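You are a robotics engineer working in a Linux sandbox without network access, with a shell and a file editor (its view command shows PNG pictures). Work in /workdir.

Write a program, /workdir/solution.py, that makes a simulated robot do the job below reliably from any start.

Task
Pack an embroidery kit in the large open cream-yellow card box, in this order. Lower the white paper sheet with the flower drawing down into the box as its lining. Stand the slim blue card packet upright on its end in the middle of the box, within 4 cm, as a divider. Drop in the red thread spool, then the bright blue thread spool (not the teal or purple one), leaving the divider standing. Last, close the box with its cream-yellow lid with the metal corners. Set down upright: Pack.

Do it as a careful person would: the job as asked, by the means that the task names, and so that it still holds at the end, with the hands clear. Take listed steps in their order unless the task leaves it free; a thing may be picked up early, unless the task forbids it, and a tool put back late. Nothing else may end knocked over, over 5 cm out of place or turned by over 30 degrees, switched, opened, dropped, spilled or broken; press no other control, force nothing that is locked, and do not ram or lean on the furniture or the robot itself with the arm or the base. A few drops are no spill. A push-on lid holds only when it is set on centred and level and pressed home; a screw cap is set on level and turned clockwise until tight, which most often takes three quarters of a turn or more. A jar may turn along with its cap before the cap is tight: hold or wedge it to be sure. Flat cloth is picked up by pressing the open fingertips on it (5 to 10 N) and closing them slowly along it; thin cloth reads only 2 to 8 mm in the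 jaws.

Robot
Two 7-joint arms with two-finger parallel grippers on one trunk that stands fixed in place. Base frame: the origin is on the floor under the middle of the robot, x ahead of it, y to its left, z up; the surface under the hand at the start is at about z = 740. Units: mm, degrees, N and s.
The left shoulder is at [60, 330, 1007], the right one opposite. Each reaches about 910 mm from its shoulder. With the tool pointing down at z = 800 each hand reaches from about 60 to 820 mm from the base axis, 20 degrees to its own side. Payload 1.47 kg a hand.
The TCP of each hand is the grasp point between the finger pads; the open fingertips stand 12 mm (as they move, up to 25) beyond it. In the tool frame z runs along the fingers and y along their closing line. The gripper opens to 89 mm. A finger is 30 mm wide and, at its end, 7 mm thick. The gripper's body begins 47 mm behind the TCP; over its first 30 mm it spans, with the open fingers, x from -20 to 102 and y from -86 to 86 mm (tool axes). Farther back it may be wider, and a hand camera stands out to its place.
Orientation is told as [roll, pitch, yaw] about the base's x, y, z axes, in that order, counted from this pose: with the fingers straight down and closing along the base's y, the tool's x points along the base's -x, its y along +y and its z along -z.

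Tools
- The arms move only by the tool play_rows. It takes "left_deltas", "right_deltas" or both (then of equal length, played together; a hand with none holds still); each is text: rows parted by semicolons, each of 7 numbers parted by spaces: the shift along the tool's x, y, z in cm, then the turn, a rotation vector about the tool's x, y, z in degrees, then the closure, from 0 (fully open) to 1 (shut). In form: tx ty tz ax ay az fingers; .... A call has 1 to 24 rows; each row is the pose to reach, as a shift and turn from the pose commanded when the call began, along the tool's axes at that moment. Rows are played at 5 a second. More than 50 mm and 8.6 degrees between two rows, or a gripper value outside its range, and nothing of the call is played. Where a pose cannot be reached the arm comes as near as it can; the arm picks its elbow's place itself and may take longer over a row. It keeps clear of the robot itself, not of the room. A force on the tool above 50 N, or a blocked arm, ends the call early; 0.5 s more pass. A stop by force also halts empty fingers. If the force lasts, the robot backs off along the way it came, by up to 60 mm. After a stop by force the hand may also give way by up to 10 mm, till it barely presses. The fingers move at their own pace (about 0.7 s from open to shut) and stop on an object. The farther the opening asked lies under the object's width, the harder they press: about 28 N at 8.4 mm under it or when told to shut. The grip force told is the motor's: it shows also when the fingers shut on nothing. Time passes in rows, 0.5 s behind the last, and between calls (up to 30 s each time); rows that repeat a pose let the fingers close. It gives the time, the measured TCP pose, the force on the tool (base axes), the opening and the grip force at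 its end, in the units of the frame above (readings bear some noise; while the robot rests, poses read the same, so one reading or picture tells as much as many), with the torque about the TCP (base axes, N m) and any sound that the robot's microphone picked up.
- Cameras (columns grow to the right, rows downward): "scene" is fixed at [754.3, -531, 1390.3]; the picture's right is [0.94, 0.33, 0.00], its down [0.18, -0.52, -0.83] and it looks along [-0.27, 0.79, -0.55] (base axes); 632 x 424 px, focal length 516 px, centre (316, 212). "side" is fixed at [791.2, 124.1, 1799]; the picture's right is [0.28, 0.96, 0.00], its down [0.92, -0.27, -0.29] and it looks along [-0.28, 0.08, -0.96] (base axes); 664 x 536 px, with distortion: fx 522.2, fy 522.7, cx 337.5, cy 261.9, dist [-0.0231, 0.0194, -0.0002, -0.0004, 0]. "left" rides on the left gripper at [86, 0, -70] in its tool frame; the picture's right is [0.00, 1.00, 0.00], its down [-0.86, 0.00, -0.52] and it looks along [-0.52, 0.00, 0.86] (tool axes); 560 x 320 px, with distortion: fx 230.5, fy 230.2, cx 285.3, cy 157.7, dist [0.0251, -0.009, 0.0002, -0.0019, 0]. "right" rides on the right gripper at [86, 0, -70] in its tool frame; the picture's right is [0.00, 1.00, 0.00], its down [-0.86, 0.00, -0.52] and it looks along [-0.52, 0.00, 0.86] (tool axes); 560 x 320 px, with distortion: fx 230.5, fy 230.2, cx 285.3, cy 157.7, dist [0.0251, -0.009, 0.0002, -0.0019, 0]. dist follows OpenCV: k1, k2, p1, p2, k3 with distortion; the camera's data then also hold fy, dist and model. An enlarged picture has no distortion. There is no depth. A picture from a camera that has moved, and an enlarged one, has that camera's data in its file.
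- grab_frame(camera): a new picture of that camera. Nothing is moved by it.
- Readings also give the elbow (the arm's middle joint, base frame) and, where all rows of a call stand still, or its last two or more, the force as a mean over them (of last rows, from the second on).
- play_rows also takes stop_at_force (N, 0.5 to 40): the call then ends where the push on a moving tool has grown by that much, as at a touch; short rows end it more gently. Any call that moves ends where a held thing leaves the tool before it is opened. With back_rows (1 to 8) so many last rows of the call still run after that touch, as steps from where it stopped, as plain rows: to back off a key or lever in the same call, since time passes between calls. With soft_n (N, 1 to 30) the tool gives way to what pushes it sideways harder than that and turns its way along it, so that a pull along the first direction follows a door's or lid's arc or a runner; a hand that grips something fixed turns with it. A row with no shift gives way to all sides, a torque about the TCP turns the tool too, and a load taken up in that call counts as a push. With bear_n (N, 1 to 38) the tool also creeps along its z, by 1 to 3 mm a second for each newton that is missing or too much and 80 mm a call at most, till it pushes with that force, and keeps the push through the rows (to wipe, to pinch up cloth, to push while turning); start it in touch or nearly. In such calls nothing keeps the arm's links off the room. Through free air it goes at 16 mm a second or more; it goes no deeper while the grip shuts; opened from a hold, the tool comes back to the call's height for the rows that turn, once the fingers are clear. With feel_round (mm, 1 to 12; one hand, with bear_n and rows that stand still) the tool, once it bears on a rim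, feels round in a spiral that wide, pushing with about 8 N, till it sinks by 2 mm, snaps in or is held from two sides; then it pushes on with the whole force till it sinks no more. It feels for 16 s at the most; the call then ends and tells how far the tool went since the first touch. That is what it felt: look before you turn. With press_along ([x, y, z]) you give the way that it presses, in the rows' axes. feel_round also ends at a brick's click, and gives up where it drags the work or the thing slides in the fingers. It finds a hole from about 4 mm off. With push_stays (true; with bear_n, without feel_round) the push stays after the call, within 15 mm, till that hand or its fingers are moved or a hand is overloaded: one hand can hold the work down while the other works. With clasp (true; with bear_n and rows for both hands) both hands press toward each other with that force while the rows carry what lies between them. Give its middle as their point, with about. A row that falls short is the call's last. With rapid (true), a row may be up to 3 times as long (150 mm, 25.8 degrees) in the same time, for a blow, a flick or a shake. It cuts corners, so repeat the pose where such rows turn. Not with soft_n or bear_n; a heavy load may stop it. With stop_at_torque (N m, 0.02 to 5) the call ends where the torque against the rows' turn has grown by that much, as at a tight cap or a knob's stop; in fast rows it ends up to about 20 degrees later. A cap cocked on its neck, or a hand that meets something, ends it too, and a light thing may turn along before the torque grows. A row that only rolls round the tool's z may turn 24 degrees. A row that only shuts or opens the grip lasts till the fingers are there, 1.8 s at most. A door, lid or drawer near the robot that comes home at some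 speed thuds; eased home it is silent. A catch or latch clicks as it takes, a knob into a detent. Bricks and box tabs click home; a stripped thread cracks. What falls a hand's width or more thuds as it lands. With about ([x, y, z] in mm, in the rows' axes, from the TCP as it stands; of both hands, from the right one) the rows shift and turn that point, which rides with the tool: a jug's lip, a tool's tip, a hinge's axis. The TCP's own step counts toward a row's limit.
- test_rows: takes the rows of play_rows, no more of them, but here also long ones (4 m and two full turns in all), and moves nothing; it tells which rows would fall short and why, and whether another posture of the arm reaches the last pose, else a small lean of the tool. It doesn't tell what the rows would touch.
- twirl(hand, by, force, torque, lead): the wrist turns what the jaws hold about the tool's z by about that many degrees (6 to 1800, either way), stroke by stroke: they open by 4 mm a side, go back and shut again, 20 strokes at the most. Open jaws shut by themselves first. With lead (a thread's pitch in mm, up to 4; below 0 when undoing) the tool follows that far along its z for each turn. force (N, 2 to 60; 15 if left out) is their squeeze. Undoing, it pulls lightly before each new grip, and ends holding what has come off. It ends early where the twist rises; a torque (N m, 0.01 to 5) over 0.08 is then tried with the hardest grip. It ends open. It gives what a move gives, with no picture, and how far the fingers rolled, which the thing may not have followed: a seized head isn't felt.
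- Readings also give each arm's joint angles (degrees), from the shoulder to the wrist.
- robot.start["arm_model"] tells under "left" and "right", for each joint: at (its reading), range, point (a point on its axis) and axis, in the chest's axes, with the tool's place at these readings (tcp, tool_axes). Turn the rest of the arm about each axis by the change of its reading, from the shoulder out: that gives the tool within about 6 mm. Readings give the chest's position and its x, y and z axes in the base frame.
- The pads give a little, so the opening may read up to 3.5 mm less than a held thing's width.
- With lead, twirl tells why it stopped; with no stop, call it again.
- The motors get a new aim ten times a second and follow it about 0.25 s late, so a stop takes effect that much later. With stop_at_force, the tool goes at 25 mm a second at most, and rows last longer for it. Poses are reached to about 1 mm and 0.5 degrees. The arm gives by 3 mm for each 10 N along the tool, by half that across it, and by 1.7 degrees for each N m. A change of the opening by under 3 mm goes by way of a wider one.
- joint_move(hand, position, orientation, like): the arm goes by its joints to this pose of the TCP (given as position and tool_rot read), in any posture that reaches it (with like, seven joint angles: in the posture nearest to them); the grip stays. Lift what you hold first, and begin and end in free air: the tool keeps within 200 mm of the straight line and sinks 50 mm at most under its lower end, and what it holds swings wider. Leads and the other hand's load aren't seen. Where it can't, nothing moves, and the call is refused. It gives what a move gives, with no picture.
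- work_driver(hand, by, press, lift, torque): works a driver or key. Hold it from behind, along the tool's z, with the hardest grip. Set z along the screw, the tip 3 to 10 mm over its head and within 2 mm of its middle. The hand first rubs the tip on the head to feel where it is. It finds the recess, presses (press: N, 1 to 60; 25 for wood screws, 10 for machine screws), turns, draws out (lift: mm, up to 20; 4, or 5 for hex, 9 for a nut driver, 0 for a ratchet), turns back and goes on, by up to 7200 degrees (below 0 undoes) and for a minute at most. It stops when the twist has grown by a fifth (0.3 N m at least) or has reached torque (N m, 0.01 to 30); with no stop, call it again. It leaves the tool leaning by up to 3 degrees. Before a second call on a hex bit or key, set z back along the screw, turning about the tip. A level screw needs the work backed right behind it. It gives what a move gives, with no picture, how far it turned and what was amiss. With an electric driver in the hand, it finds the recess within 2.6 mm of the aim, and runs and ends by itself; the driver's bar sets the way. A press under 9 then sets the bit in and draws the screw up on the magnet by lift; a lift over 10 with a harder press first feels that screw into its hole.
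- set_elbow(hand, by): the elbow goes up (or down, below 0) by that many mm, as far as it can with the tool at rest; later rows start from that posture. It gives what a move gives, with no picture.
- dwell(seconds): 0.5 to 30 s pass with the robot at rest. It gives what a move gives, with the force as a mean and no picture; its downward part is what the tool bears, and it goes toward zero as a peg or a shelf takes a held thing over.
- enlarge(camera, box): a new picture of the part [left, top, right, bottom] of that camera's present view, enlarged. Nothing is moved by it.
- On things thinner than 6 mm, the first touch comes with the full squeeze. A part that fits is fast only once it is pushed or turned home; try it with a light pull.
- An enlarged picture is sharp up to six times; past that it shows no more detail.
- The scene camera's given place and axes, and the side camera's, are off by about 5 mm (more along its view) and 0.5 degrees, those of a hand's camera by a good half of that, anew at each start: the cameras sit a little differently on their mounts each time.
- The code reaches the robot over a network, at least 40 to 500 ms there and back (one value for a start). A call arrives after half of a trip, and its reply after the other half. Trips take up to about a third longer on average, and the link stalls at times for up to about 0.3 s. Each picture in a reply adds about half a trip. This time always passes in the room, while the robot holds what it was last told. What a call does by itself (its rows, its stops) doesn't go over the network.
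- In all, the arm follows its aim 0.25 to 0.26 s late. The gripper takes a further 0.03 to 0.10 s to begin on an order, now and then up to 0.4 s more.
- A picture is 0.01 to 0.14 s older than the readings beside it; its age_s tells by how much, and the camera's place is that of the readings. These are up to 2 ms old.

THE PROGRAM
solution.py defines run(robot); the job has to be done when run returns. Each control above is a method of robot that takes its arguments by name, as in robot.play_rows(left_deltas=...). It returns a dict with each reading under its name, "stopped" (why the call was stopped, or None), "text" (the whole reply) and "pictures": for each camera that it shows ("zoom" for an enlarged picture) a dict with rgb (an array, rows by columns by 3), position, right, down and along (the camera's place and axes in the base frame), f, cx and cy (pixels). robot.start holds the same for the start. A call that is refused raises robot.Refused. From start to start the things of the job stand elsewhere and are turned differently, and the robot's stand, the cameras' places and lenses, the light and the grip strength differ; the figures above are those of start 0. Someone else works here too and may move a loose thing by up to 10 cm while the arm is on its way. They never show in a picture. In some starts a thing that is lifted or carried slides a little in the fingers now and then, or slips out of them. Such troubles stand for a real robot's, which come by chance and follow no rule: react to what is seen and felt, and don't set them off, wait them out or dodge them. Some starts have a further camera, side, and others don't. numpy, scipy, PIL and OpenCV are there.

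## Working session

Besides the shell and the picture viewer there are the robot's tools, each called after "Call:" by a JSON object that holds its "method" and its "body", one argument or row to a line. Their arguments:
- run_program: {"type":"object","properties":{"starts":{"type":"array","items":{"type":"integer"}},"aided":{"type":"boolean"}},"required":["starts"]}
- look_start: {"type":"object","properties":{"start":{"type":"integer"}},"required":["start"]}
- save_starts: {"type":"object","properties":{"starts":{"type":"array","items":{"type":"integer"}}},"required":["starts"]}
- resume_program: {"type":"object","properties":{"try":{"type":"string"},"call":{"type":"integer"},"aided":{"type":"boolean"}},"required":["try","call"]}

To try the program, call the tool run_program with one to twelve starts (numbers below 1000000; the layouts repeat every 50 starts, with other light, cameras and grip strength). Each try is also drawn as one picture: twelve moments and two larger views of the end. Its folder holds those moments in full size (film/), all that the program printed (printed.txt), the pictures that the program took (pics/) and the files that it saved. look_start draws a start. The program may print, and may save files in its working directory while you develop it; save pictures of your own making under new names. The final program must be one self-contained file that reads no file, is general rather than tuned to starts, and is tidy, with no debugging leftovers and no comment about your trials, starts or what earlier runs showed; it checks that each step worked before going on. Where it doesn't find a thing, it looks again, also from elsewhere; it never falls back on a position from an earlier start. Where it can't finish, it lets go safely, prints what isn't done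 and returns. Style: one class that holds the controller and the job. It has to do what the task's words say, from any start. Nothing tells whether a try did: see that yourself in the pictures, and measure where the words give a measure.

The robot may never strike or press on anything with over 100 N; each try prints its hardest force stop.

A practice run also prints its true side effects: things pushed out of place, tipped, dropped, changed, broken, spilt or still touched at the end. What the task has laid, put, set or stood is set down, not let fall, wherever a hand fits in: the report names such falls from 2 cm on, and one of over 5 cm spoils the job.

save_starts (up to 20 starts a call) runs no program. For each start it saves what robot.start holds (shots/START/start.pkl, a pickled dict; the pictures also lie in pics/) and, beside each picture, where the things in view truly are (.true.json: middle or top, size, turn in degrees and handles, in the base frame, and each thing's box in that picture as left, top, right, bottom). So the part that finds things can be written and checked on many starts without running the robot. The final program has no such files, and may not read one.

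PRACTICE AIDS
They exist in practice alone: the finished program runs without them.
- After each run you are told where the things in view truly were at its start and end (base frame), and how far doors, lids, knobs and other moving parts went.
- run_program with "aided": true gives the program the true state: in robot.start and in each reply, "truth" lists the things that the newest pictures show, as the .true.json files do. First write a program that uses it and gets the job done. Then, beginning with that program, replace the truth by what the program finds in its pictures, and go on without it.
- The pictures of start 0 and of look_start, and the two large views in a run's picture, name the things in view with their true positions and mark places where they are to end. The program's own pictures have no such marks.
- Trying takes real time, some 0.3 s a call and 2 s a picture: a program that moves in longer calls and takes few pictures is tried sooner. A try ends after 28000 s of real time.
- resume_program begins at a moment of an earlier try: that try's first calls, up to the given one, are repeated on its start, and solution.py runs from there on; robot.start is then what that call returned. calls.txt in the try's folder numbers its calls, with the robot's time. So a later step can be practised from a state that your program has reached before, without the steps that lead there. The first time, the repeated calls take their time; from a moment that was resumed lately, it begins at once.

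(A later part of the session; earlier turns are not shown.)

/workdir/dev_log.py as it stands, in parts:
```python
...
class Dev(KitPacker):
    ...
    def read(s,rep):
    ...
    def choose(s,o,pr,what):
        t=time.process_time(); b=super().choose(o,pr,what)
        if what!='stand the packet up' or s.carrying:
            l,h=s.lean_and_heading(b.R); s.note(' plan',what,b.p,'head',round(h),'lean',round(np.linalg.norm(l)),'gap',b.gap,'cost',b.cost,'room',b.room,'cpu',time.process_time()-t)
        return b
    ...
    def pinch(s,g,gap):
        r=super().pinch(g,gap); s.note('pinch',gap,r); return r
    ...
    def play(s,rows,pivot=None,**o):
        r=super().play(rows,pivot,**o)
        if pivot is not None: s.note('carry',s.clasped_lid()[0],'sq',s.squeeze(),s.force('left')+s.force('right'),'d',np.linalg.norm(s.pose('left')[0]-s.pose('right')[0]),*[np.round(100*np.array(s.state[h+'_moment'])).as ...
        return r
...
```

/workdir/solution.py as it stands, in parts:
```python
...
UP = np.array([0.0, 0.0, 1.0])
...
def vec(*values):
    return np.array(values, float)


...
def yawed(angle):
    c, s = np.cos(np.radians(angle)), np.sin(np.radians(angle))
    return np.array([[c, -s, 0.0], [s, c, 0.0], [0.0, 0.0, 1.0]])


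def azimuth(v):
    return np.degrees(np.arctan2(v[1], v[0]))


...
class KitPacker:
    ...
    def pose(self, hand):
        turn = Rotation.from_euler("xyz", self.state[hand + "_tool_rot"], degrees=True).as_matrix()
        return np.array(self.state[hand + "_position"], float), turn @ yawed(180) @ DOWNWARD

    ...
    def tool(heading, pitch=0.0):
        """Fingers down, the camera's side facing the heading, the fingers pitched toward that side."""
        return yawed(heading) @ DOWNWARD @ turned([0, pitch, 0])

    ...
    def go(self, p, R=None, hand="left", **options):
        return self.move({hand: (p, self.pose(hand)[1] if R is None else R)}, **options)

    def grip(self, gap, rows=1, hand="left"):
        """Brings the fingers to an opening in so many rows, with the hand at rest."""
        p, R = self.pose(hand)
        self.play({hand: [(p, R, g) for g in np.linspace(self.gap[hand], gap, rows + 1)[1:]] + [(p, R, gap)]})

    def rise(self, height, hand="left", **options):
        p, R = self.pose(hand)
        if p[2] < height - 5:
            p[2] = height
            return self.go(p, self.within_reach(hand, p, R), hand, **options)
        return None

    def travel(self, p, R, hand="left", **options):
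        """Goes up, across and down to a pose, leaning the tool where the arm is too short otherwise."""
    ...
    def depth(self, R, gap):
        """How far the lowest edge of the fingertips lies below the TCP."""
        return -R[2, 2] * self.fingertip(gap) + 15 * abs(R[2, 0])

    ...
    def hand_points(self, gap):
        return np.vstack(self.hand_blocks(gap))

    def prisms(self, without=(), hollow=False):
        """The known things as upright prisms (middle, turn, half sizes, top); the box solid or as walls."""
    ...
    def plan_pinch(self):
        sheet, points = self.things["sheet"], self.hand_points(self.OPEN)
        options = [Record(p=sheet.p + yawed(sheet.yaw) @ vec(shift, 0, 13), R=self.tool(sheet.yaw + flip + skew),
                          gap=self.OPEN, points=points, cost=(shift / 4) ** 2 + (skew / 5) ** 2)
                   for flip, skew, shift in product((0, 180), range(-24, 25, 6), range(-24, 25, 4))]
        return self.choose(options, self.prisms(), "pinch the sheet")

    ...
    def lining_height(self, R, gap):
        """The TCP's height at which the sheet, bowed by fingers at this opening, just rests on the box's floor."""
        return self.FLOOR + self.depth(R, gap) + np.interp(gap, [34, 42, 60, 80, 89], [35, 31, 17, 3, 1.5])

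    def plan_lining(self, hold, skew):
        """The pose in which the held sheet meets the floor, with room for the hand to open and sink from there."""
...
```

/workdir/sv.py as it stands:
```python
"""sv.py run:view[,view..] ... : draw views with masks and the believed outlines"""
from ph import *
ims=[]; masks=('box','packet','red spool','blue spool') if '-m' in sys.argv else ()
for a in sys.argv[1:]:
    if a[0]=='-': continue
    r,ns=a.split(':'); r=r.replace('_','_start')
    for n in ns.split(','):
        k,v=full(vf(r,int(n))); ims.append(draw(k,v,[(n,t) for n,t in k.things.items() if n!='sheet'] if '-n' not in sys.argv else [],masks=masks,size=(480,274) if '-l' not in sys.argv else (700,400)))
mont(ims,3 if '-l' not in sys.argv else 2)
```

View /workdir/m.png

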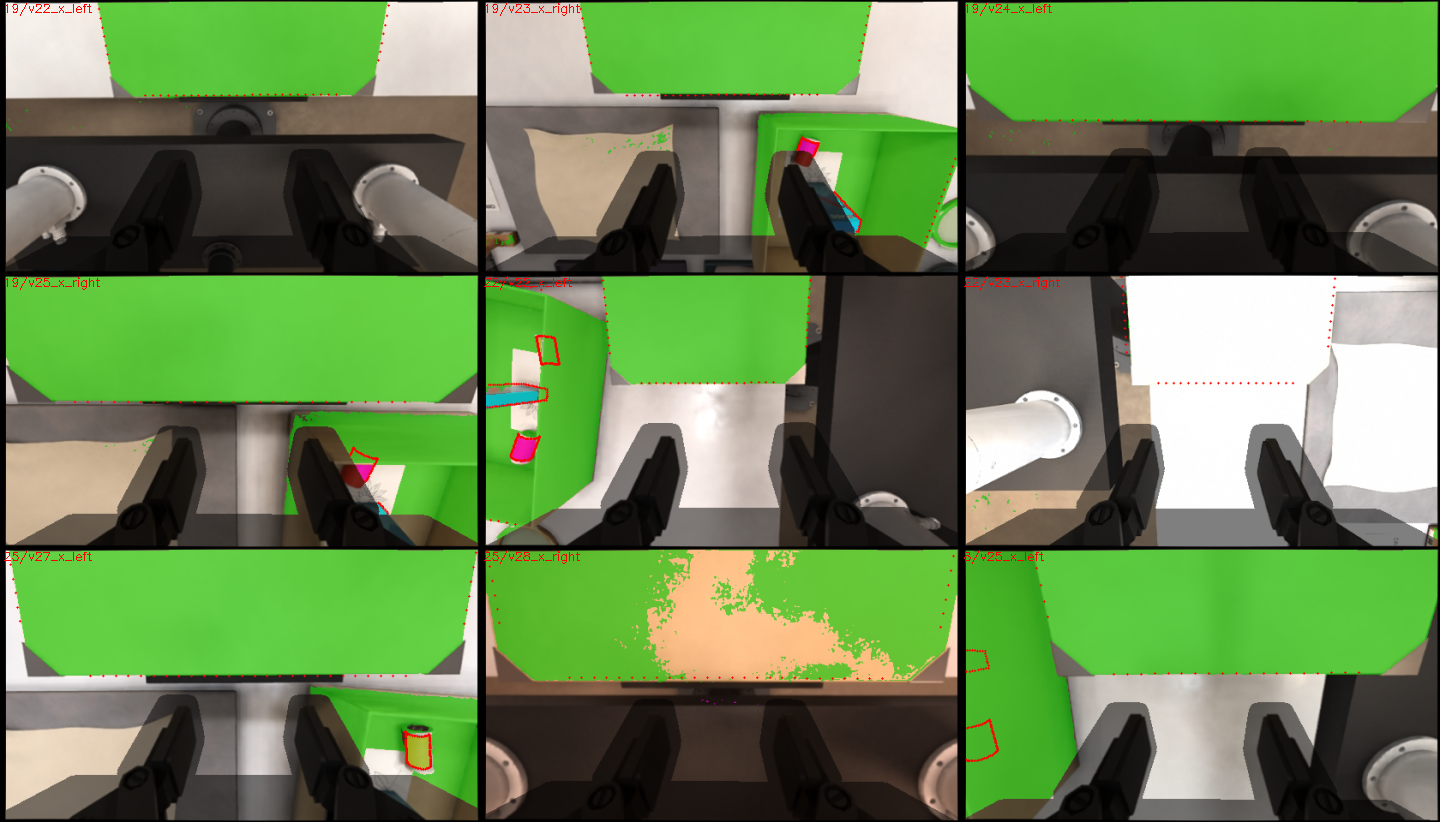

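```bash
cd /workdir && for r in runs/025_* runs/030_*; do echo -n "${r:5} "; grep calib $r/log.txt | sed -E 's/.*calib (\[[^]]*\]) (\[[^]]*\]).*/\1\2/; s/ +/ /g' | head -3 | tr '\n' '|'; echo; done; grep -n "TRUE sheet\|plan lower\|lined\|stop" runs/030_start32/log.txt | cut -c1-170
```

```text
025_start10 [ 1.4 -1.6 0. 0. ][-0.3 -2. 0. -0.2]|[-0.1 -0.9 0. 0.1][-0.7 -0.7 0. 0.2]|[-0. -0.7 0. 0.1][-0.7 -0.5 0. 0.1]|
025_start11 [ 1.6 -2.2 0. 0. ][-0.4 -2.8 0. -0.5]|[ 0.2 -0.8 0. 0.1][-0.5 -0.6 0. 0.1]|[ 0.3 -0.2 0. 0. ][-0.1 -0.2 0. 0.1]|
025_start12 [ 1.1 -0.1 0. 0.1][ 0. -0.5 0. -0.5]|[-0.8 -0.3 0. 0.5][-1.6 0.1 0. 0.1]|[-0.8 -0.2 0. 0.4][-1.5 0.1 0. -0. ]|
025_start13 [0.9 0.8 0. 0.3][ 1.6 1.5 0. -0. ]|[ 0.4 -0.1 0. -0.1][-0.3 0.6 0. -0.2]|[ 0.4 0. 0. -0.1][-0.1 0.7 0. -0.1]|
025_start15 [ 1.8 2. 0. -0.3][ 2. 0.4 0. -0.1]|[0.1 0.5 0. 0.1][-1.2 0.5 0. 0.1]|[0. 0.7 0. 0.1][-1.2 0.7 0. 0. ]|
025_start16 [-0.6 -2.8 0. 0.2][-3.4 -3.8 0. -0.4]|[-1.1 -0.3 0. -0. ][-1.8 -0.8 0. 0.2]|[-1.2 -0.1 0. -0. ][-1.8 -0.6 0. 0.1]|
025_start17 [2.4 1.6 0. 0.1][ 2.1 0.6 0. -0.2]|[-0.4 -0.2 0. -0.1][-0.3 0.4 0. -0.1]|[-0.3 -0.1 0. -0.1][-0.2 0.5 0. -0.1]|
025_start18 [0.6 2.3 0. 0.8][ 0.6 1.9 0. -0.2]|
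025_start3 [0.4 0. 0. 0.3][ 0.7 0.6 0. -0.3]|[-1.1 -0.1 0. 0.3][-1.1 -0.1 0. -0. ]|[-1. -0. 0. 0.2][-0.8 -0. 0. -0.1]|
025_start4 [-2.3 0.4 0. -0. ][-1.8 0.6 0. -0.3]|[-1.9 -0.5 0. -0.1][-2. -0.2 0. 0.1]|[-2.1 0. 0. -0.1][-1.8 0.3 0. 0.1]|
025_start6 [-0. -0.5 0. 0.2][-0.6 -0.4 0. -0.3]|[-0.2 -0.6 0. 0.1][-0.7 -0.8 0. 0.2]|[-0.1 -0.5 0. 0.1][-0.7 -0.8 0. 0.2]|
025_start8 [-1.5 -0.8 0. -0.5][-1.3 0.6 0. -0.2]|[-1.5 -1.8 0. -0.4][-2.8 -0.6 0. -0.1]|[-0.2 -0.4 0. -0.4][-1.5 -0.3 0. 0.1]|
030_start18 [1.8 3.1 0. 0.9][2.4 1.9 0. 0.2]|[0.9 0.5 0. 0.7][-1. 0.7 0. 0.1]|[1. 0.2 0. 0.8][-1. 0.4 0. 0.2]|
030_start19 [2.9 1.5 0. 0.7][ 2.6 1.1 0. -0.3]|[ 1.8 -0.6 0. 0.5][ 0.4 -0.2 0. 0. ]|[ 2.2 -0.5 0. 0.5][ 0.6 -0.3 0. 0.1]|
030_start21 [-0.1 1.1 0. 0.3][-0.3 2.1 0. -0.1]|[-1.2 -0.5 0. 0.1][-2.2 0.3 0. 0.1]|[-1.1 -0.3 0. 0.1][-2.2 0.6 0. 0. ]|
030_start22 [-0.2 -2. 0. -0.3][-1.6 -1.4 0. -0.5]|
030_start24 [ 1.7 -1.7 0. -0. ][ 0. -2. 0. -0.5]|[ 0.3 -0.6 0. -0. ][ 0.2 -0.3 0. 0.1]|[ 0.4 -0.3 0. -0. ][ 0.4 -0.2 0. 0.1]|
030_start25 [ 0.9 -0.7 0. 0.3][ 1.1 -0.4 0. -0.2]|[ 1.8 -1.2 0. 0.4][ 1.2 -0.6 0. -0.2]|[ 2.4 -0.6 0. -0. ][ 0.8 -0.9 0. -0.1]|
030_start26 [ 1.6 -1.4 0. 0.1][-0.8 -2.5 0. -0.3]|[-1. -0.3 0. 0.1][-1.5 -0.4 0. 0.2]|[-1.1 -0.1 0. 0.1][-1.5 -0.2 0. 0.2]|
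030_start27 [ 1.4 -3.1 0. 0. ][-1.9 -3.7 0. -0.3]|[-1.2 -0.3 0. 0.2][-1.1 -0.1 0. 0.3]|[-1.3 0.1 0. 0.2][-1. 0.1 0. 0.2]|
030_start28 [ 2.8 -1.3 0. -0. ][ 1.6 -1.2 0. -0.4]|
030_start29 [-0.9 1.5 0. 0.1][-1. 0.8 0. -0.1]|[-1.3 -0.6 0. 0.2][-2.1 -0.7 0. 0.2]|[-1.3 -0.3 0. 0.2][-2.1 -0.5 0. 0.3]|
030_start31 [0.5 3. 0. 0.2][ 0.4 2.7 0. -0.3]|[0.7 0.3 0. 0.1][-0.7 0.5 0. 0.1]|[0.8 0.2 0. 0.2][-0.7 0.3 0. 0.2]|
030_start32 [ 0.4 -0.9 0. 0.6][ 0.3 -0.8 0. -0.2]|[-0.6 -0.4 0. -0.3][-0.9 -0.8 0. 0.2]|[-0.5 -0.2 0. -0.3][-0.7 -0.6 0. 0.2]|
1:   0.0 #0    TRUE sheet [430.  299.8 740. ] 4.09 tilt 1.0
17:  55.6 #20   stop stopped in row 4 (left hand): the force on the tool changed by as much [425.5 298.5 753.4] [-0.6  0.1  0.5] open 88.9
18:  56.8 #21    TRUE sheet [431. 300. 740.] 4.36 tilt 7.0
19:  59.6 #22    TRUE sheet [432.2 301.  740. ] 4.92 tilt 30.0
20:  62.6 #23    TRUE sheet [425.5 297.2 770. ] 3.06 tilt 80.0
21:  64.9 #24    TRUE sheet [426.2 297.5 921. ] 3.32 tilt 80.0
23:  64.9 #25  plan lower the sheet into the box [647.5 222.2 757.7] head -4 lean 0 gap None cost 0.51 room 16.0 cpu 0.01
24:  70.7 #26    TRUE sheet [649.  221.5 923. ] 88.9 tilt 79.0
26:  74.0 #28    TRUE sheet [ 625.2  226.  1070. ] 82.13 tilt 66.0
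28:  76.5 #30    TRUE sheet [648.5 221.2 922. ] 90.0 tilt 80.0
29:  78.4 #31    TRUE sheet [647.5 221.2 886. ] 90.0 tilt 79.0
30:  84.0 #32    TRUE sheet [647.5 221.  769. ] 90.0 tilt 79.0
31:  86.2 #33    TRUE sheet [652.5 222.  744. ] 87.95 tilt 68.0
32:  90.2 #34    TRUE sheet [653.5 221.  744. ] 85.65 tilt 55.0
33:  93.6 #36    TRUE sheet [654.5 220.8 758. ] 85.47 tilt 47.0
34:  96.6 #37    TRUE sheet [662.8 292.8 748. ] 73.36 tilt 30.0
37:  98.2 #39 lined True
47: 130.4 #52    TRUE sheet [662.2 292.8 744. ] 73.36 tilt 33.0
49: 130.4 #52   stop stopped in row 11 (left hand): the force on the tool changed by as muc [656.5 228.4 837. ] [0.1 0.2 0.2] open 19.7
125: 319.2 #133    TRUE sheet [668.5 298.  744. ] 73.61 tilt 33.0
148: 331.0 #142   stop stopped in row 9 (left hand): the force on the tool changed by as much [672.5 410.5 864.7] [-0.3  2.1  1.2] open 64.0
```

```bash
cd /workdir && cat > st.py <<'EOF'
import glob,re,numpy as np,sys
from collections import defaultdict
G=defaultdict(list);B=defaultdict(list)
for r in sorted(sum([glob.glob('runs/%s_*'%a) for a in sys.argv[1:]],[])):
    try: L=open(r+'/log.txt').read().split('\n')
    except: continue
    for l in L:
        m=re.search(r'see (\w+ ?\w*) \[([^\]]*)\].* m ([\d.]+) s ([\d.]+) err \[([^\]]*)\]',l)
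        if m:
            e=np.array(m.group(5).split(),float); n=m.group(1)
            (B if np.abs(e[:3]).max()>11 else G)[n].append((float(m.group(3)),r[5:]+':'+m.group(2),e))
for n in G:
    a=np.array([g[0] for g in G[n]]); print(n,len(a),np.percentile(a,[0,2,5,10,25,50]).round(2),'bad',[(b[0],b[1]) for b in B[n]])
EOF
python st.py 023 024 025 030
```

```text
box 289 [0.48 0.55 0.6  0.67 0.74 0.79] bad []
lid 156 [0.5  0.53 0.57 0.61 0.66 0.72] bad [(0.59, '023_start23:11')]
sheet 48 [0.66 0.66 0.7  0.71 0.76 0.79] bad []
packet 154 [0.62 0.69 0.76 0.81 0.85 0.88] bad [(0.6, '030_start28:1, 2, 3'), (0.61, '030_start28:28'), (0.64, '030_start28:33'), (0.64, '030_start28:38')]
red spool 90 [0.73 0.73 0.74 0.76 0.79 0.83] bad [(0.62, '025_start15:1, 2, 3'), (0.69, '030_start25:1, 2, 3')]
blue spool 68 [0.7  0.73 0.74 0.75 0.76 0.77] bad []
```

```bash
cd /workdir && sed -n 12,52p runs/030_start32/log.txt | cut -c1-190; python sv.py -n -l 030_32:6,7,8,9,10,12
```

```text
  37.6 #12 see packet [4] [573.5 500.6 795. ] 88 m 0.88 s 1.0 err [ 0.5 -1.4  0.   0.3] cpu 0.5
  37.6 #12 see red spool [1, 2, 3] [400.2 448.8 755. ] 25 m 0.85 s 1.0 err [ 0.2 -1.2  0.   0.6] cpu 0.57
  37.6 #12 see blue spool [1, 2, 3] [400.1 528.7 755. ] 25 m 0.8 s 1.0 err [ 0.1 -1.3  0.   0.6] cpu 0.36
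  37.6 #12  plan pinch the sheet [424.6 299.5 753. ] head 3 lean 0 gap 89.0 cost 1.01 room 16.29 cpu 0.01
  44.4 #16 see sheet [5] [428.8 298.5 740. ] 3 m 0.81 s 1.0 err [-1.2 -1.3  0.  -0.8] cpu 1.49
  55.6 #20   stop stopped in row 4 (left hand): the force on the tool changed by as much [425.5 298.5 753.4] [-0.6  0.1  0.5] open 88.9
  56.8 #21    TRUE sheet [431. 300. 740.] 4.36 tilt 7.0
  59.6 #22    TRUE sheet [432.2 301.  740. ] 4.92 tilt 30.0
  62.6 #23    TRUE sheet [425.5 297.2 770. ] 3.06 tilt 80.0
  64.9 #24    TRUE sheet [426.2 297.5 921. ] 3.32 tilt 80.0
  64.9 #25 pinch 56 True
  64.9 #25  plan lower the sheet into the box [647.5 222.2 757.7] head -4 lean 0 gap None cost 0.51 room 16.0 cpu 0.01
  70.7 #26    TRUE sheet [649.  221.5 923. ] 88.9 tilt 79.0
  70.7 #27 MISS box [7]
  74.0 #28    TRUE sheet [ 625.2  226.  1070. ] 82.13 tilt 66.0
  74.0 #29 see box [8] [660.8 221.  802. ] 176 m 0.72 s 0.76 err [-0.2 -1.   0.   0.6] cpu 0.08
  76.5 #30    TRUE sheet [648.5 221.2 922. ] 90.0 tilt 80.0
  78.4 #31    TRUE sheet [647.5 221.2 886. ] 90.0 tilt 79.0
  84.0 #32    TRUE sheet [647.5 221.  769. ] 90.0 tilt 79.0
  86.2 #33    TRUE sheet [652.5 222.  744. ] 87.95 tilt 68.0
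  90.2 #34    TRUE sheet [653.5 221.  744. ] 85.65 tilt 55.0
  93.6 #36    TRUE sheet [654.5 220.8 758. ] 85.47 tilt 47.0
  96.6 #37    TRUE sheet [662.8 292.8 748. ] 73.36 tilt 30.0
  96.6 #37    TRUE box [655. 230. 802.] 177.0 tilt 0
  98.2 #39 see box [9] [654.8 229.7 802. ] 177 m 0.77 s 0.97 err [-0.2 -0.3  0.  -0.5] cpu 0.07
  98.2 #39 lined True
  98.2 #39 DONE ['sheet'] [  6  -2   5 101   0  60   0]
  98.2 #39  plan grasp the packet [573.5 500.6 833. ] head 88 lean 0 gap 56.0 cost 0.0 room 78.3 cpu 0.0
 103.8 #42 see packet [10] [573.7 501.1 795. ] 89 m 0.88 s 1.0 err [ 0.7 -0.9  0.   0.6] cpu 0.99
 117.2 #47    TRUE packet [573. 501. 952.] -91.0 tilt 0
 117.2 #47  plan stand the packet up [654.8 229.7 849. ] head -3 lean 0 gap 0 cost 0.0 room 48.04 cpu 0.0
 120.6 #48    TRUE packet [656. 230. 953.] 176.0 tilt 0
 120.6 #49 see box [11] [655.6 228.7 802. ] 177 m 0.66 s 0.52 err [ 0.6 -1.3  0.  -0.4] cpu 0.11
 122.4 #50    TRUE packet [657. 229. 916.] 177.0 tilt 0
 127.4 #51    TRUE packet [656. 229. 811.] 177.0 tilt 0
 130.4 #52    TRUE sheet [662.2 292.8 744. ] 73.36 tilt 33.0
 130.4 #52    TRUE packet [657. 228. 799.] 177.0 tilt 0
 130.4 #52   stop stopped in row 11 (left hand): the force on the tool changed by as muc [656.5 228.4 837. ] [0.1 0.2 0.2] open 19.7
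 139.8 #58 see box [12] [655.2 229.8 802. ] 177 m 0.79 s 0.82 err [ 0.2 -0.2  0.  -0.4] cpu 0.09
 139.8 #58 see packet [12] [657.5 226.5 799. ] 177 m 0.84 s 1.0 err [ 0.5 -1.5  0.  -0.1] cpu 0.78
 139.8 #58 DONE ['packet', 'sheet'] [  2  -2   7 102   1  59  -1]
```

View /workdir/m.png

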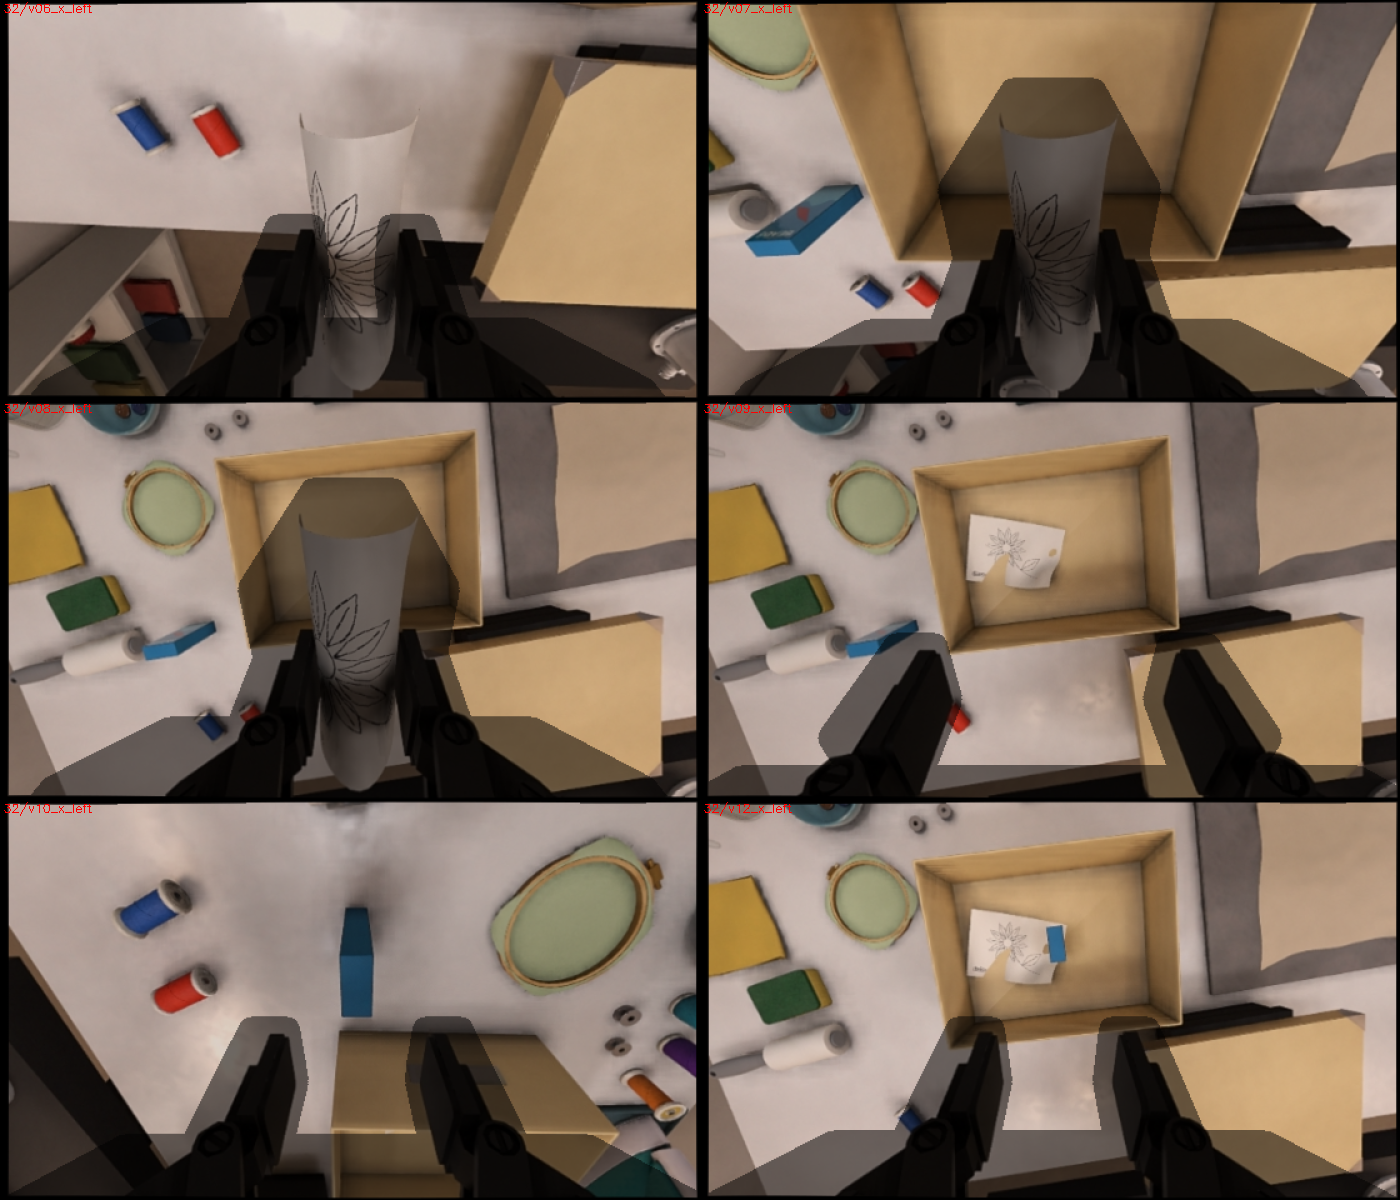

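```bash
cd /workdir && for r in runs/030_*; do echo -n "${r:5} "; awk '/pinch 56/{f=1} /lined/{exit} f&&/TRUE sheet/{print}' $r/log.txt | sed -E 's/.*\[ *([0-9.]+) +([0-9.]+) +([0-9.]+) *\].*tilt ([0-9.]+)/\3\/\4/' | tail -6 | tr '\n' ' '; echo; done
cat > x4.py <<'EOF'

def run(robot):
    d=Dev(robot); np.set_printoptions(precision=0,suppress=True,linewidth=200)
    d.things=dict(d.truth); d.tolerance=2; b0=d.truth['box']; out=[]
    def rep(tag):
        t=d.raw['sheet']; p,R=d.pose('left'); C=np.array(t['corners']); c=(C-p)@R; y=np.sort(c[:,1]); z=np.sort(C[:,2]-744)
        out.append('%s z%d..%d top%d y%d/%d/%d/%d'%(tag,z[0],z[-1],t['top_z']-744,*y))
    g=d.plan_pinch(); d.travel(g.p+UP*100,g.R,gap=89); d.pinch(g,56); d.carrying='sheet'
    sheet, heading = d.things["sheet"], azimuth(g.R[:, 0]); hold = (sheet.p - g.p) @ yawed(heading) * vec(1, 1, 0)
    pl=d.plan_lining(hold,sheet.yaw-heading); R=pl.R
    d.travel(vec(*pl.p[:2],990),R,step=25); d.go(vec(*pl.p[:2],850),R,step=15)
    at=lambda z,gap:(vec(*pl.p[:2],744+z+d.depth(R,gap)),R,gap)
    d.play({'left':[at(z,34) for z in np.linspace(75,60,4)]}); rep('34')
    for gap in (38,42,46,50,54,58,62,68,74,82,89):
        d.play({'left':[at(60,gap)]*2}); rep(str(gap))
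    d.rise(990); rep('end')
    print('\n'.join(out),'| box',d.truth['box'].p-b0.p)
EOF
cat src/*.py dev_log.py x4.py > solution.py
```

```text
030_start18 933./72.0 897./72.0 780./71.0 746./70.0 744./10.0 
030_start19 923./76.0 887./77.0 768./76.0 744./70.0 744./7.0 
030_start21 921./84.0 920./85.0 884./84.0 765./83.0 744./71.0 744./11.0 
030_start22 929./71.0 896./70.0 774./71.0 748./70.0 744./5.0 744./8.0 
030_start24 942./66.0 906./67.0 787./66.0 758./67.0 744./6.0 
030_start25 1084./62.0 918./88.0 882./88.0 763./88.0 744./71.0 744./7.0 
030_start26 935./70.0 894./71.0 775./70.0 745./70.0 744./8.0 
030_start27 929./67.0 890./71.0 771./73.0 744./68.0 744./10.0 
030_start28 930./71.0 896./70.0 775./71.0 746./69.0 744./7.0 
030_start29 925./73.0 890./74.0 771./74.0 745./69.0 744./7.0 
030_start31 928./74.0 888./79.0 769./79.0 744./71.0 745./5.0 
030_start32 886./79.0 769./79.0 744./68.0 744./55.0 758./47.0 748./30.0 
```

Call:
{"method": "run_program", "body": {
  "starts": [32,18,28,7],
  "aided": true
}}

```text
start 32: the program ran to its end; ended at 49 s after 25 calls; force stops 0; side effects: none; picture: runs/031_start32/film.png
truly, at the start (base frame, mm): pattern sheet middle [430.0, 300.0, 740.0]; cream storage box middle [661.0, 222.0, 802.0], turned 175.0 degrees; bead pack middle [573.0, 502.0, 795.0], turned -92.0 degrees; cream storage box top [661.0, 222.0, 744.0], turned 175.0 degrees; thread spool middle [400.0, 450.0, 755.0], turned -105.0 degrees; thread spool middle [400.0, 530.0, 755.0], turned -105.0 degrees; cream storage box lid middle [380.0, 0.0, 835.0], turned 0.0 degrees; archive box lid middle [380.0, 0.0, 806.0], turned 0.0 degrees; archive box middle [380.0, 0.0, 778.0], turned 0.0 degrees; lint roller middle [560.0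, 710.0, 766.0], turned -85.0 degrees
truly, at the end (base frame, mm): pattern sheet middle [642.0, 225.0, 744.0]; cream storage box middle [669.0, 226.0, 802.0], turned 178.0 degrees; bead pack middle [573.0, 502.0, 795.0], turned -92.0 degrees; cream storage box top [669.0, 226.0, 744.0], turned 178.0 degrees; thread spool middle [400.0, 450.0, 755.0], turned -105.0 degrees; thread spool middle [400.0, 530.0, 755.0], turned -105.0 degrees; cream storage box lid middle [380.0, 0.0, 835.0], turned 0.0 degrees; archive box lid middle [380.0, 0.0, 806.0], turned 0.0 degrees; teal iron dial middle [946.0, 102.0, 830.0], turned to 0.0 degrees (shut 0.0, open 270.0); bobbin middle [875.0, 355.0, 746.0], turned -90.0 degrees; thread spool middle [920.0, 300.0, 768.0], turned -90.0 degrees; archive box middle [380.0, 0.0, 778.0], turned 0.0 degrees; bobbin middle [865.0, 400.0, 746.0], turned -90.0 degrees; teal iron middle [946.0, 102.0, 824.0], turned 82.0 degrees; thread spool middle [940.0, 355.0, 768.0], turned -90.0 degrees; embroidery hoop middle [773.0, 502.0, 744.0], turned 40.0 degrees
truly, parts that move: teal iron dial turns from 0 (shut) to 270 (open) degrees: 0 at the start, 0 to 0 on the way, 0 at the end
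34 z21..25 top93 y-28/-22/21/29
38 z23..26 top92 y-34/-28/27/35
42 z25..28 top91 y-39/-34/32/40
46 z27..29 top89 y-44/-39/38/44
50 z-4..12 top12 y-88/-52/46/83
54 z-4..12 top12 y-88/-52/46/83
58 z-4..12 top12 y-86/-51/48/85
62 z-4..12 top12 y-88/-52/45/82
68 z-4..12 top12 y-87/-51/46/84
74 z-4..12 top12 y-88/-52/46/83
82 z-4..12 top12 y-87/-52/47/83
89 z-4..12 top12 y-87/-51/46/84
end z-4..12 top12 y-88/-52/45/83 | box [8. 4. 0.]

start 18: the program ran to its end; ended at 45 s after 25 calls; force stops 0; side effects: none; picture: runs/031_start18/film.png
truly, at the start (base frame, mm): pattern sheet middle [430.0, 300.0, 740.0]; cream storage box middle [697.0, 152.0, 802.0], turned -86.0 degrees; bead pack middle [313.0, 512.0, 795.0], turned -2.0 degrees; cream storage box top [697.0, 152.0, 744.0], turned -86.0 degrees; thread spool middle [400.0, 450.0, 755.0], turned -105.0 degrees; thread spool middle [400.0, 530.0, 755.0], turned -105.0 degrees; cream storage box lid middle [380.0, 0.0, 835.0], turned 0.0 degrees; archive box lid middle [380.0, 0.0, 806.0], turned 0.0 degrees; lint roller middle [560.0, 710.0, 766.0], turned -85.0 degrees; archive box middle [380.0, 0.0, 778.0], turned 0.0 degrees
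truly, at the end (base frame, mm): pattern sheet middle [715.0, 141.0, 749.0]; cream storage box middle [697.0, 152.0, 802.0], turned -86.0 degrees; bead pack middle [313.0, 512.0, 795.0], turned -2.0 degrees; cream storage box top [697.0, 152.0, 744.0], turned -86.0 degrees; thread spool middle [400.0, 450.0, 755.0], turned -105.0 degrees; thread spool middle [400.0, 530.0, 755.0], turned -105.0 degrees; cream storage box lid middle [380.0, 0.0, 835.0], turned 0.0 degrees; teal iron dial middle [946.0, 102.0, 830.0], turned to 0.0 degrees (shut 0.0, open 270.0); teal iron middle [946.0, 102.0, 824.0], turned 82.0 degrees; thread spool middle [920.0, 300.0, 768.0], turned -90.0 degrees; teal iron rest middle [945.0, 100.0, 746.0], turned -90.0 degrees; bobbin middle [875.0, 355.0, 746.0], turned -90.0 degrees; archive box lid middle [380.0, 0.0, 806.0], turned 0.0 degrees; bobbin middle [865.0, 400.0, 746.0], turned -90.0 degrees; thread spool middle [940.0, 355.0, 768.0], turned -90.0 degrees; thread spool middle [925.0, 410.0, 768.0], turned -90.0 degrees
truly, parts that move: teal iron dial turns from 0 (shut) to 270 (open) degrees: 0 at the start, 0 to 0 on the way, 0 at the end
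34 z19..53 top97 y-23/-19/24/24
38 z18..33 top96 y-30/-30/31/31
42 z19..35 top96 y-36/-34/36/37
46 z21..38 top96 y-42/-40/40/43
50 z16..132 top132 y-72/-70/47/54
54 z0..21 top21 y-93/-84/48/61
58 z0..21 top21 y-93/-85/49/60
62 z0..21 top21 y-93/-84/48/61
68 z0..21 top21 y-93/-84/48/61
74 z0..21 top21 y-92/-85/49/60
82 z0..21 top21 y-93/-85/48/60
89 z0..21 top21 y-94/-85/47/60
end z0..21 top21 y-94/-86/47/60 | box [0. 0. 0.]

start 28: the program ran to its end; ended at 45 s after 25 calls; force stops 0; side effects: none; picture: runs/031_start28/film.png
truly, at the start (base frame, mm): pattern sheet middle [380.0, 250.0, 740.0]; cream storage box middle [640.0, 170.0, 802.0], turned 0.0 degrees; bead pack middle [269.0, 490.0, 795.0], turned -36.0 degrees; cream storage box top [640.0, 170.0, 744.0], turned 0.0 degrees; thread spool middle [350.0, 400.0, 755.0], turned -105.0 degrees; thread spool middle [350.0, 480.0, 755.0], turned -105.0 degrees; cream storage box lid middle [330.0, -50.0, 835.0], turned 0.0 degrees; archive box lid middle [330.0, -50.0, 806.0], turned 0.0 degrees; lint roller middle [510.0, 660.0, 766.0], turned -85.0 degrees; sponge middle [600.0, 610.0, 756.0]; archive box middle [330.0, -50.0, 778.0], turned 0.0 degrees
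truly, at the end (base frame, mm): pattern sheet middle [662.0, 198.0, 744.0]; cream storage box middle [641.0, 173.0, 802.0], turned 0.0 degrees; bead pack middle [269.0, 490.0, 795.0], turned -36.0 degrees; cream storage box top [641.0, 173.0, 744.0], turned 0.0 degrees; thread spool middle [350.0, 400.0, 755.0], turned -105.0 degrees; thread spool middle [350.0, 480.0, 755.0], turned -105.0 degrees; cream storage box lid middle [330.0, -50.0, 835.0], turned 0.0 degrees; teal iron dial middle [896.0, 52.0, 830.0], turned to 0.0 degrees (shut 0.0, open 270.0); thread spool middle [870.0, 250.0, 768.0], turned -90.0 degrees; bobbin middle [825.0, 305.0, 746.0], turned -90.0 degrees; teal iron middle [896.0, 52.0, 824.0], turned 82.0 degrees; bobbin middle [815.0, 350.0, 746.0], turned -90.0 degrees; thread spool middle [890.0, 305.0, 768.0], turned -90.0 degrees; archive box lid middle [330.0, -50.0, 806.0], turned 0.0 degrees; thread spool middle [875.0, 360.0, 768.0], turned -90.0 degrees; teal iron rest middle [895.0, 50.0, 746.0], turned -90.0 degrees
truly, parts that move: teal iron dial turns from 0 (shut) to 270 (open) degrees: 0 at the start, 0 to 0 on the way, 0 at the end
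34 z21..29 top94 y-29/-22/22/26
38 z22..30 top92 y-33/-28/28/32
42 z23..30 top91 y-36/-35/33/37
46 z25..32 top90 y-41/-40/38/43
50 z0..63 top94 y-67/-58/63/66
54 z0..21 top27 y-113/-92/30/50
58 z-4..1 top7 y-106/-93/36/51
62 z-4..1 top7 y-107/-94/35/50
68 z-4..1 top7 y-107/-94/35/50
74 z-4..1 top7 y-106/-93/36/51
82 z-4..1 top7 y-106/-93/36/51
89 z-4..1 top7 y-106/-93/36/51
end z-4..1 top7 y-106/-93/36/51 | box [1. 3. 0.]

start 7: the program ran to its end; ended at 43 s after 25 calls; force stops 0; side effects: none; picture: runs/031_start7/film.png
truly, at the start (base frame, mm): pattern sheet middle [480.0, 250.0, 740.0]; cream storage box middle [740.0, 170.0, 802.0], turned 0.0 degrees; bead pack middle [561.0, 188.0, 795.0], turned -39.0 degrees; cream storage box top [740.0, 170.0, 744.0], turned 0.0 degrees; thread spool middle [450.0, 400.0, 755.0], turned -105.0 degrees; thread spool middle [450.0, 480.0, 755.0], turned -105.0 degrees; cream storage box lid middle [430.0, -50.0, 835.0], turned 0.0 degrees; archive box lid middle [430.0, -50.0, 806.0], turned 0.0 degrees; archive box middle [430.0, -50.0, 778.0], turned 0.0 degrees
truly, at the end (base frame, mm): pattern sheet middle [724.0, 207.0, 749.0]; cream storage box middle [740.0, 172.0, 802.0], turned 0.0 degrees; bead pack middle [563.0, 188.0, 795.0], turned -40.0 degrees; cream storage box top [739.0, 172.0, 744.0], turned 0.0 degrees; thread spool middle [450.0, 400.0, 755.0], turned -105.0 degrees; thread spool middle [450.0, 480.0, 755.0], turned -105.0 degrees; cream storage box lid middle [430.0, -50.0, 835.0], turned 0.0 degrees; archive box lid middle [430.0, -50.0, 806.0], turned 0.0 degrees; archive box middle [430.0, -50.0, 778.0], turned 0.0 degrees; teal iron dial middle [996.0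, 52.0, 830.0], turned to 0.0 degrees (shut 0.0, open 270.0); thread spool middle [970.0, 250.0, 768.0], turned -90.0 degrees; bobbin middle [925.0, 305.0, 746.0], turned -90.0 degrees; teal iron middle [996.0, 52.0, 824.0], turned 82.0 degrees; bobbin middle [915.0, 350.0, 746.0], turned -90.0 degrees; thread spool middle [990.0, 305.0, 768.0], turned -90.0 degrees; teal iron rest middle [995.0, 50.0, 746.0], turned -90.0 degrees
truly, parts that move: teal iron dial turns from 0 (shut) to 270 (open) degrees: 0 at the start, 0 to 0 on the way, 0 at the end
34 z21..34 top93 y-41/-39/23/26
38 z22..36 top92 y-46/-44/29/33
42 z24..36 top88 y-49/-48/42/44
46 z0..31 top51 y-76/-21/38/97
50 z0..10 top16 y-113/-104/28/40
54 z0..10 top16 y-111/-103/30/42
58 z0..10 top16 y-113/-105/28/40
62 z0..10 top16 y-113/-105/28/40
68 z0..10 top16 y-112/-104/29/41
74 z0..10 top16 y-113/-105/28/40
82 z0..10 top16 y-112/-104/29/41
89 z0..10 top16 y-113/-105/28/40
end z0..10 top16 y-114/-107/27/38 | box [0. 2. 0.]
```

```bash
cd /workdir && cat > x5.py <<'EOF'

PROFILES={'B':([34,41,45,60,80,89],[46,42,33,18,5,3]),
          'C':([34,41,45,60,80,89],[46,42,34,24,13,10]),
          'A':([34,42,60,80,89],[35,31,17,3,1.5])}
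ORDER='BCBC'
def run(robot):
    d=Dev(robot); np.set_printoptions(precision=0,suppress=True,linewidth=200)
    d.things=dict(d.truth); d.tolerance=2
    d.look=lambda *a,**k:None; d.drawings=lambda v:[]
    first=int(d.truth['packet'].p[0])%2
    for cycle in range(4):
        out=[]; b0=d.truth['box']; d.things['box']=b0; name=ORDER[(cycle+first)%4]; G,Z=PROFILES[name]
        d.lining_height=lambda R,gap:744+d.depth(R,gap)+np.interp(gap,G,Z)
        def rep(tag):
            t=d.raw['sheet']; p,R=d.pose('left'); C=np.array(t['corners']); c=(C-p)@R; y=np.sort(c[:,1]); z=np.sort(C[:,2]-744)
            out.append('%s z%d top%d y%d/%d'%(tag,z[0],t['top_z']-744,y[:2].mean(),y[2:].mean()))
        if cycle:
            C=np.array(d.raw['sheet']['corners']); e=max((C[1]-C[0],C[3]-C[0]),key=np.linalg.norm); yaw=azimuth(e)-90
            d.things['sheet']=s=Record(p=np.r_[C.mean(0)[:2],744],yaw=yaw,R=yawed(yaw))
            pts=d.hand_points(89)
            try: g=d.choose([Record(p=s.p+yawed(yaw)@vec(sh,0,13),R=d.tool(yaw+f+k),gap=89,points=pts,cost=(sh/4)**2+(k/5)**2) for f,k,sh in product((0,180),range(-12,13,6),range(-24,25,4))],d.prisms(hollow=True),'x')
            except RuntimeError: print('no room'); break
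        else: g=d.plan_pinch()
        d.travel(vec(*g.p[:2],900),g.R,gap=89); d.pinch(g,56); d.carrying='sheet'
        if d.truth['sheet'].p[2]<800: print('not picked'); d.carrying=None; d.grip(89); continue
        sheet, heading = d.things["sheet"], azimuth(g.R[:, 0]); hold = (sheet.p - g.p) @ yawed(heading) * vec(1, 1, 0)
        pl=d.plan_lining(hold,sheet.yaw-heading); R=pl.R
        d.travel(vec(*pl.p[:2],990),R,step=25); d.go(vec(*pl.p[:2],850),R,step=20); d.go(pl.p,R,step=5); rep('in')
        at=lambda gap:(vec(*pl.p[:2],d.lining_height(R,gap)),R,gap)
        d.play({'left':[at(37.5),at(41)]}); rep('41')
        d.play({'left':[at(gap) for gap in np.linspace(41,89,15)[1:]]},stop_at_force=4); rep('89')
        d.go(d.pose('left')[0]+UP*25,step=4); rep('up'); d.carrying=None; d.rise(900); rep('end')
        print(name,' | '.join(out),'| box %d'%np.linalg.norm(d.truth['box'].p-b0.p))
EOF
cat src/*.py dev_log.py x5.py > solution.py
```

```text
(no output)
```

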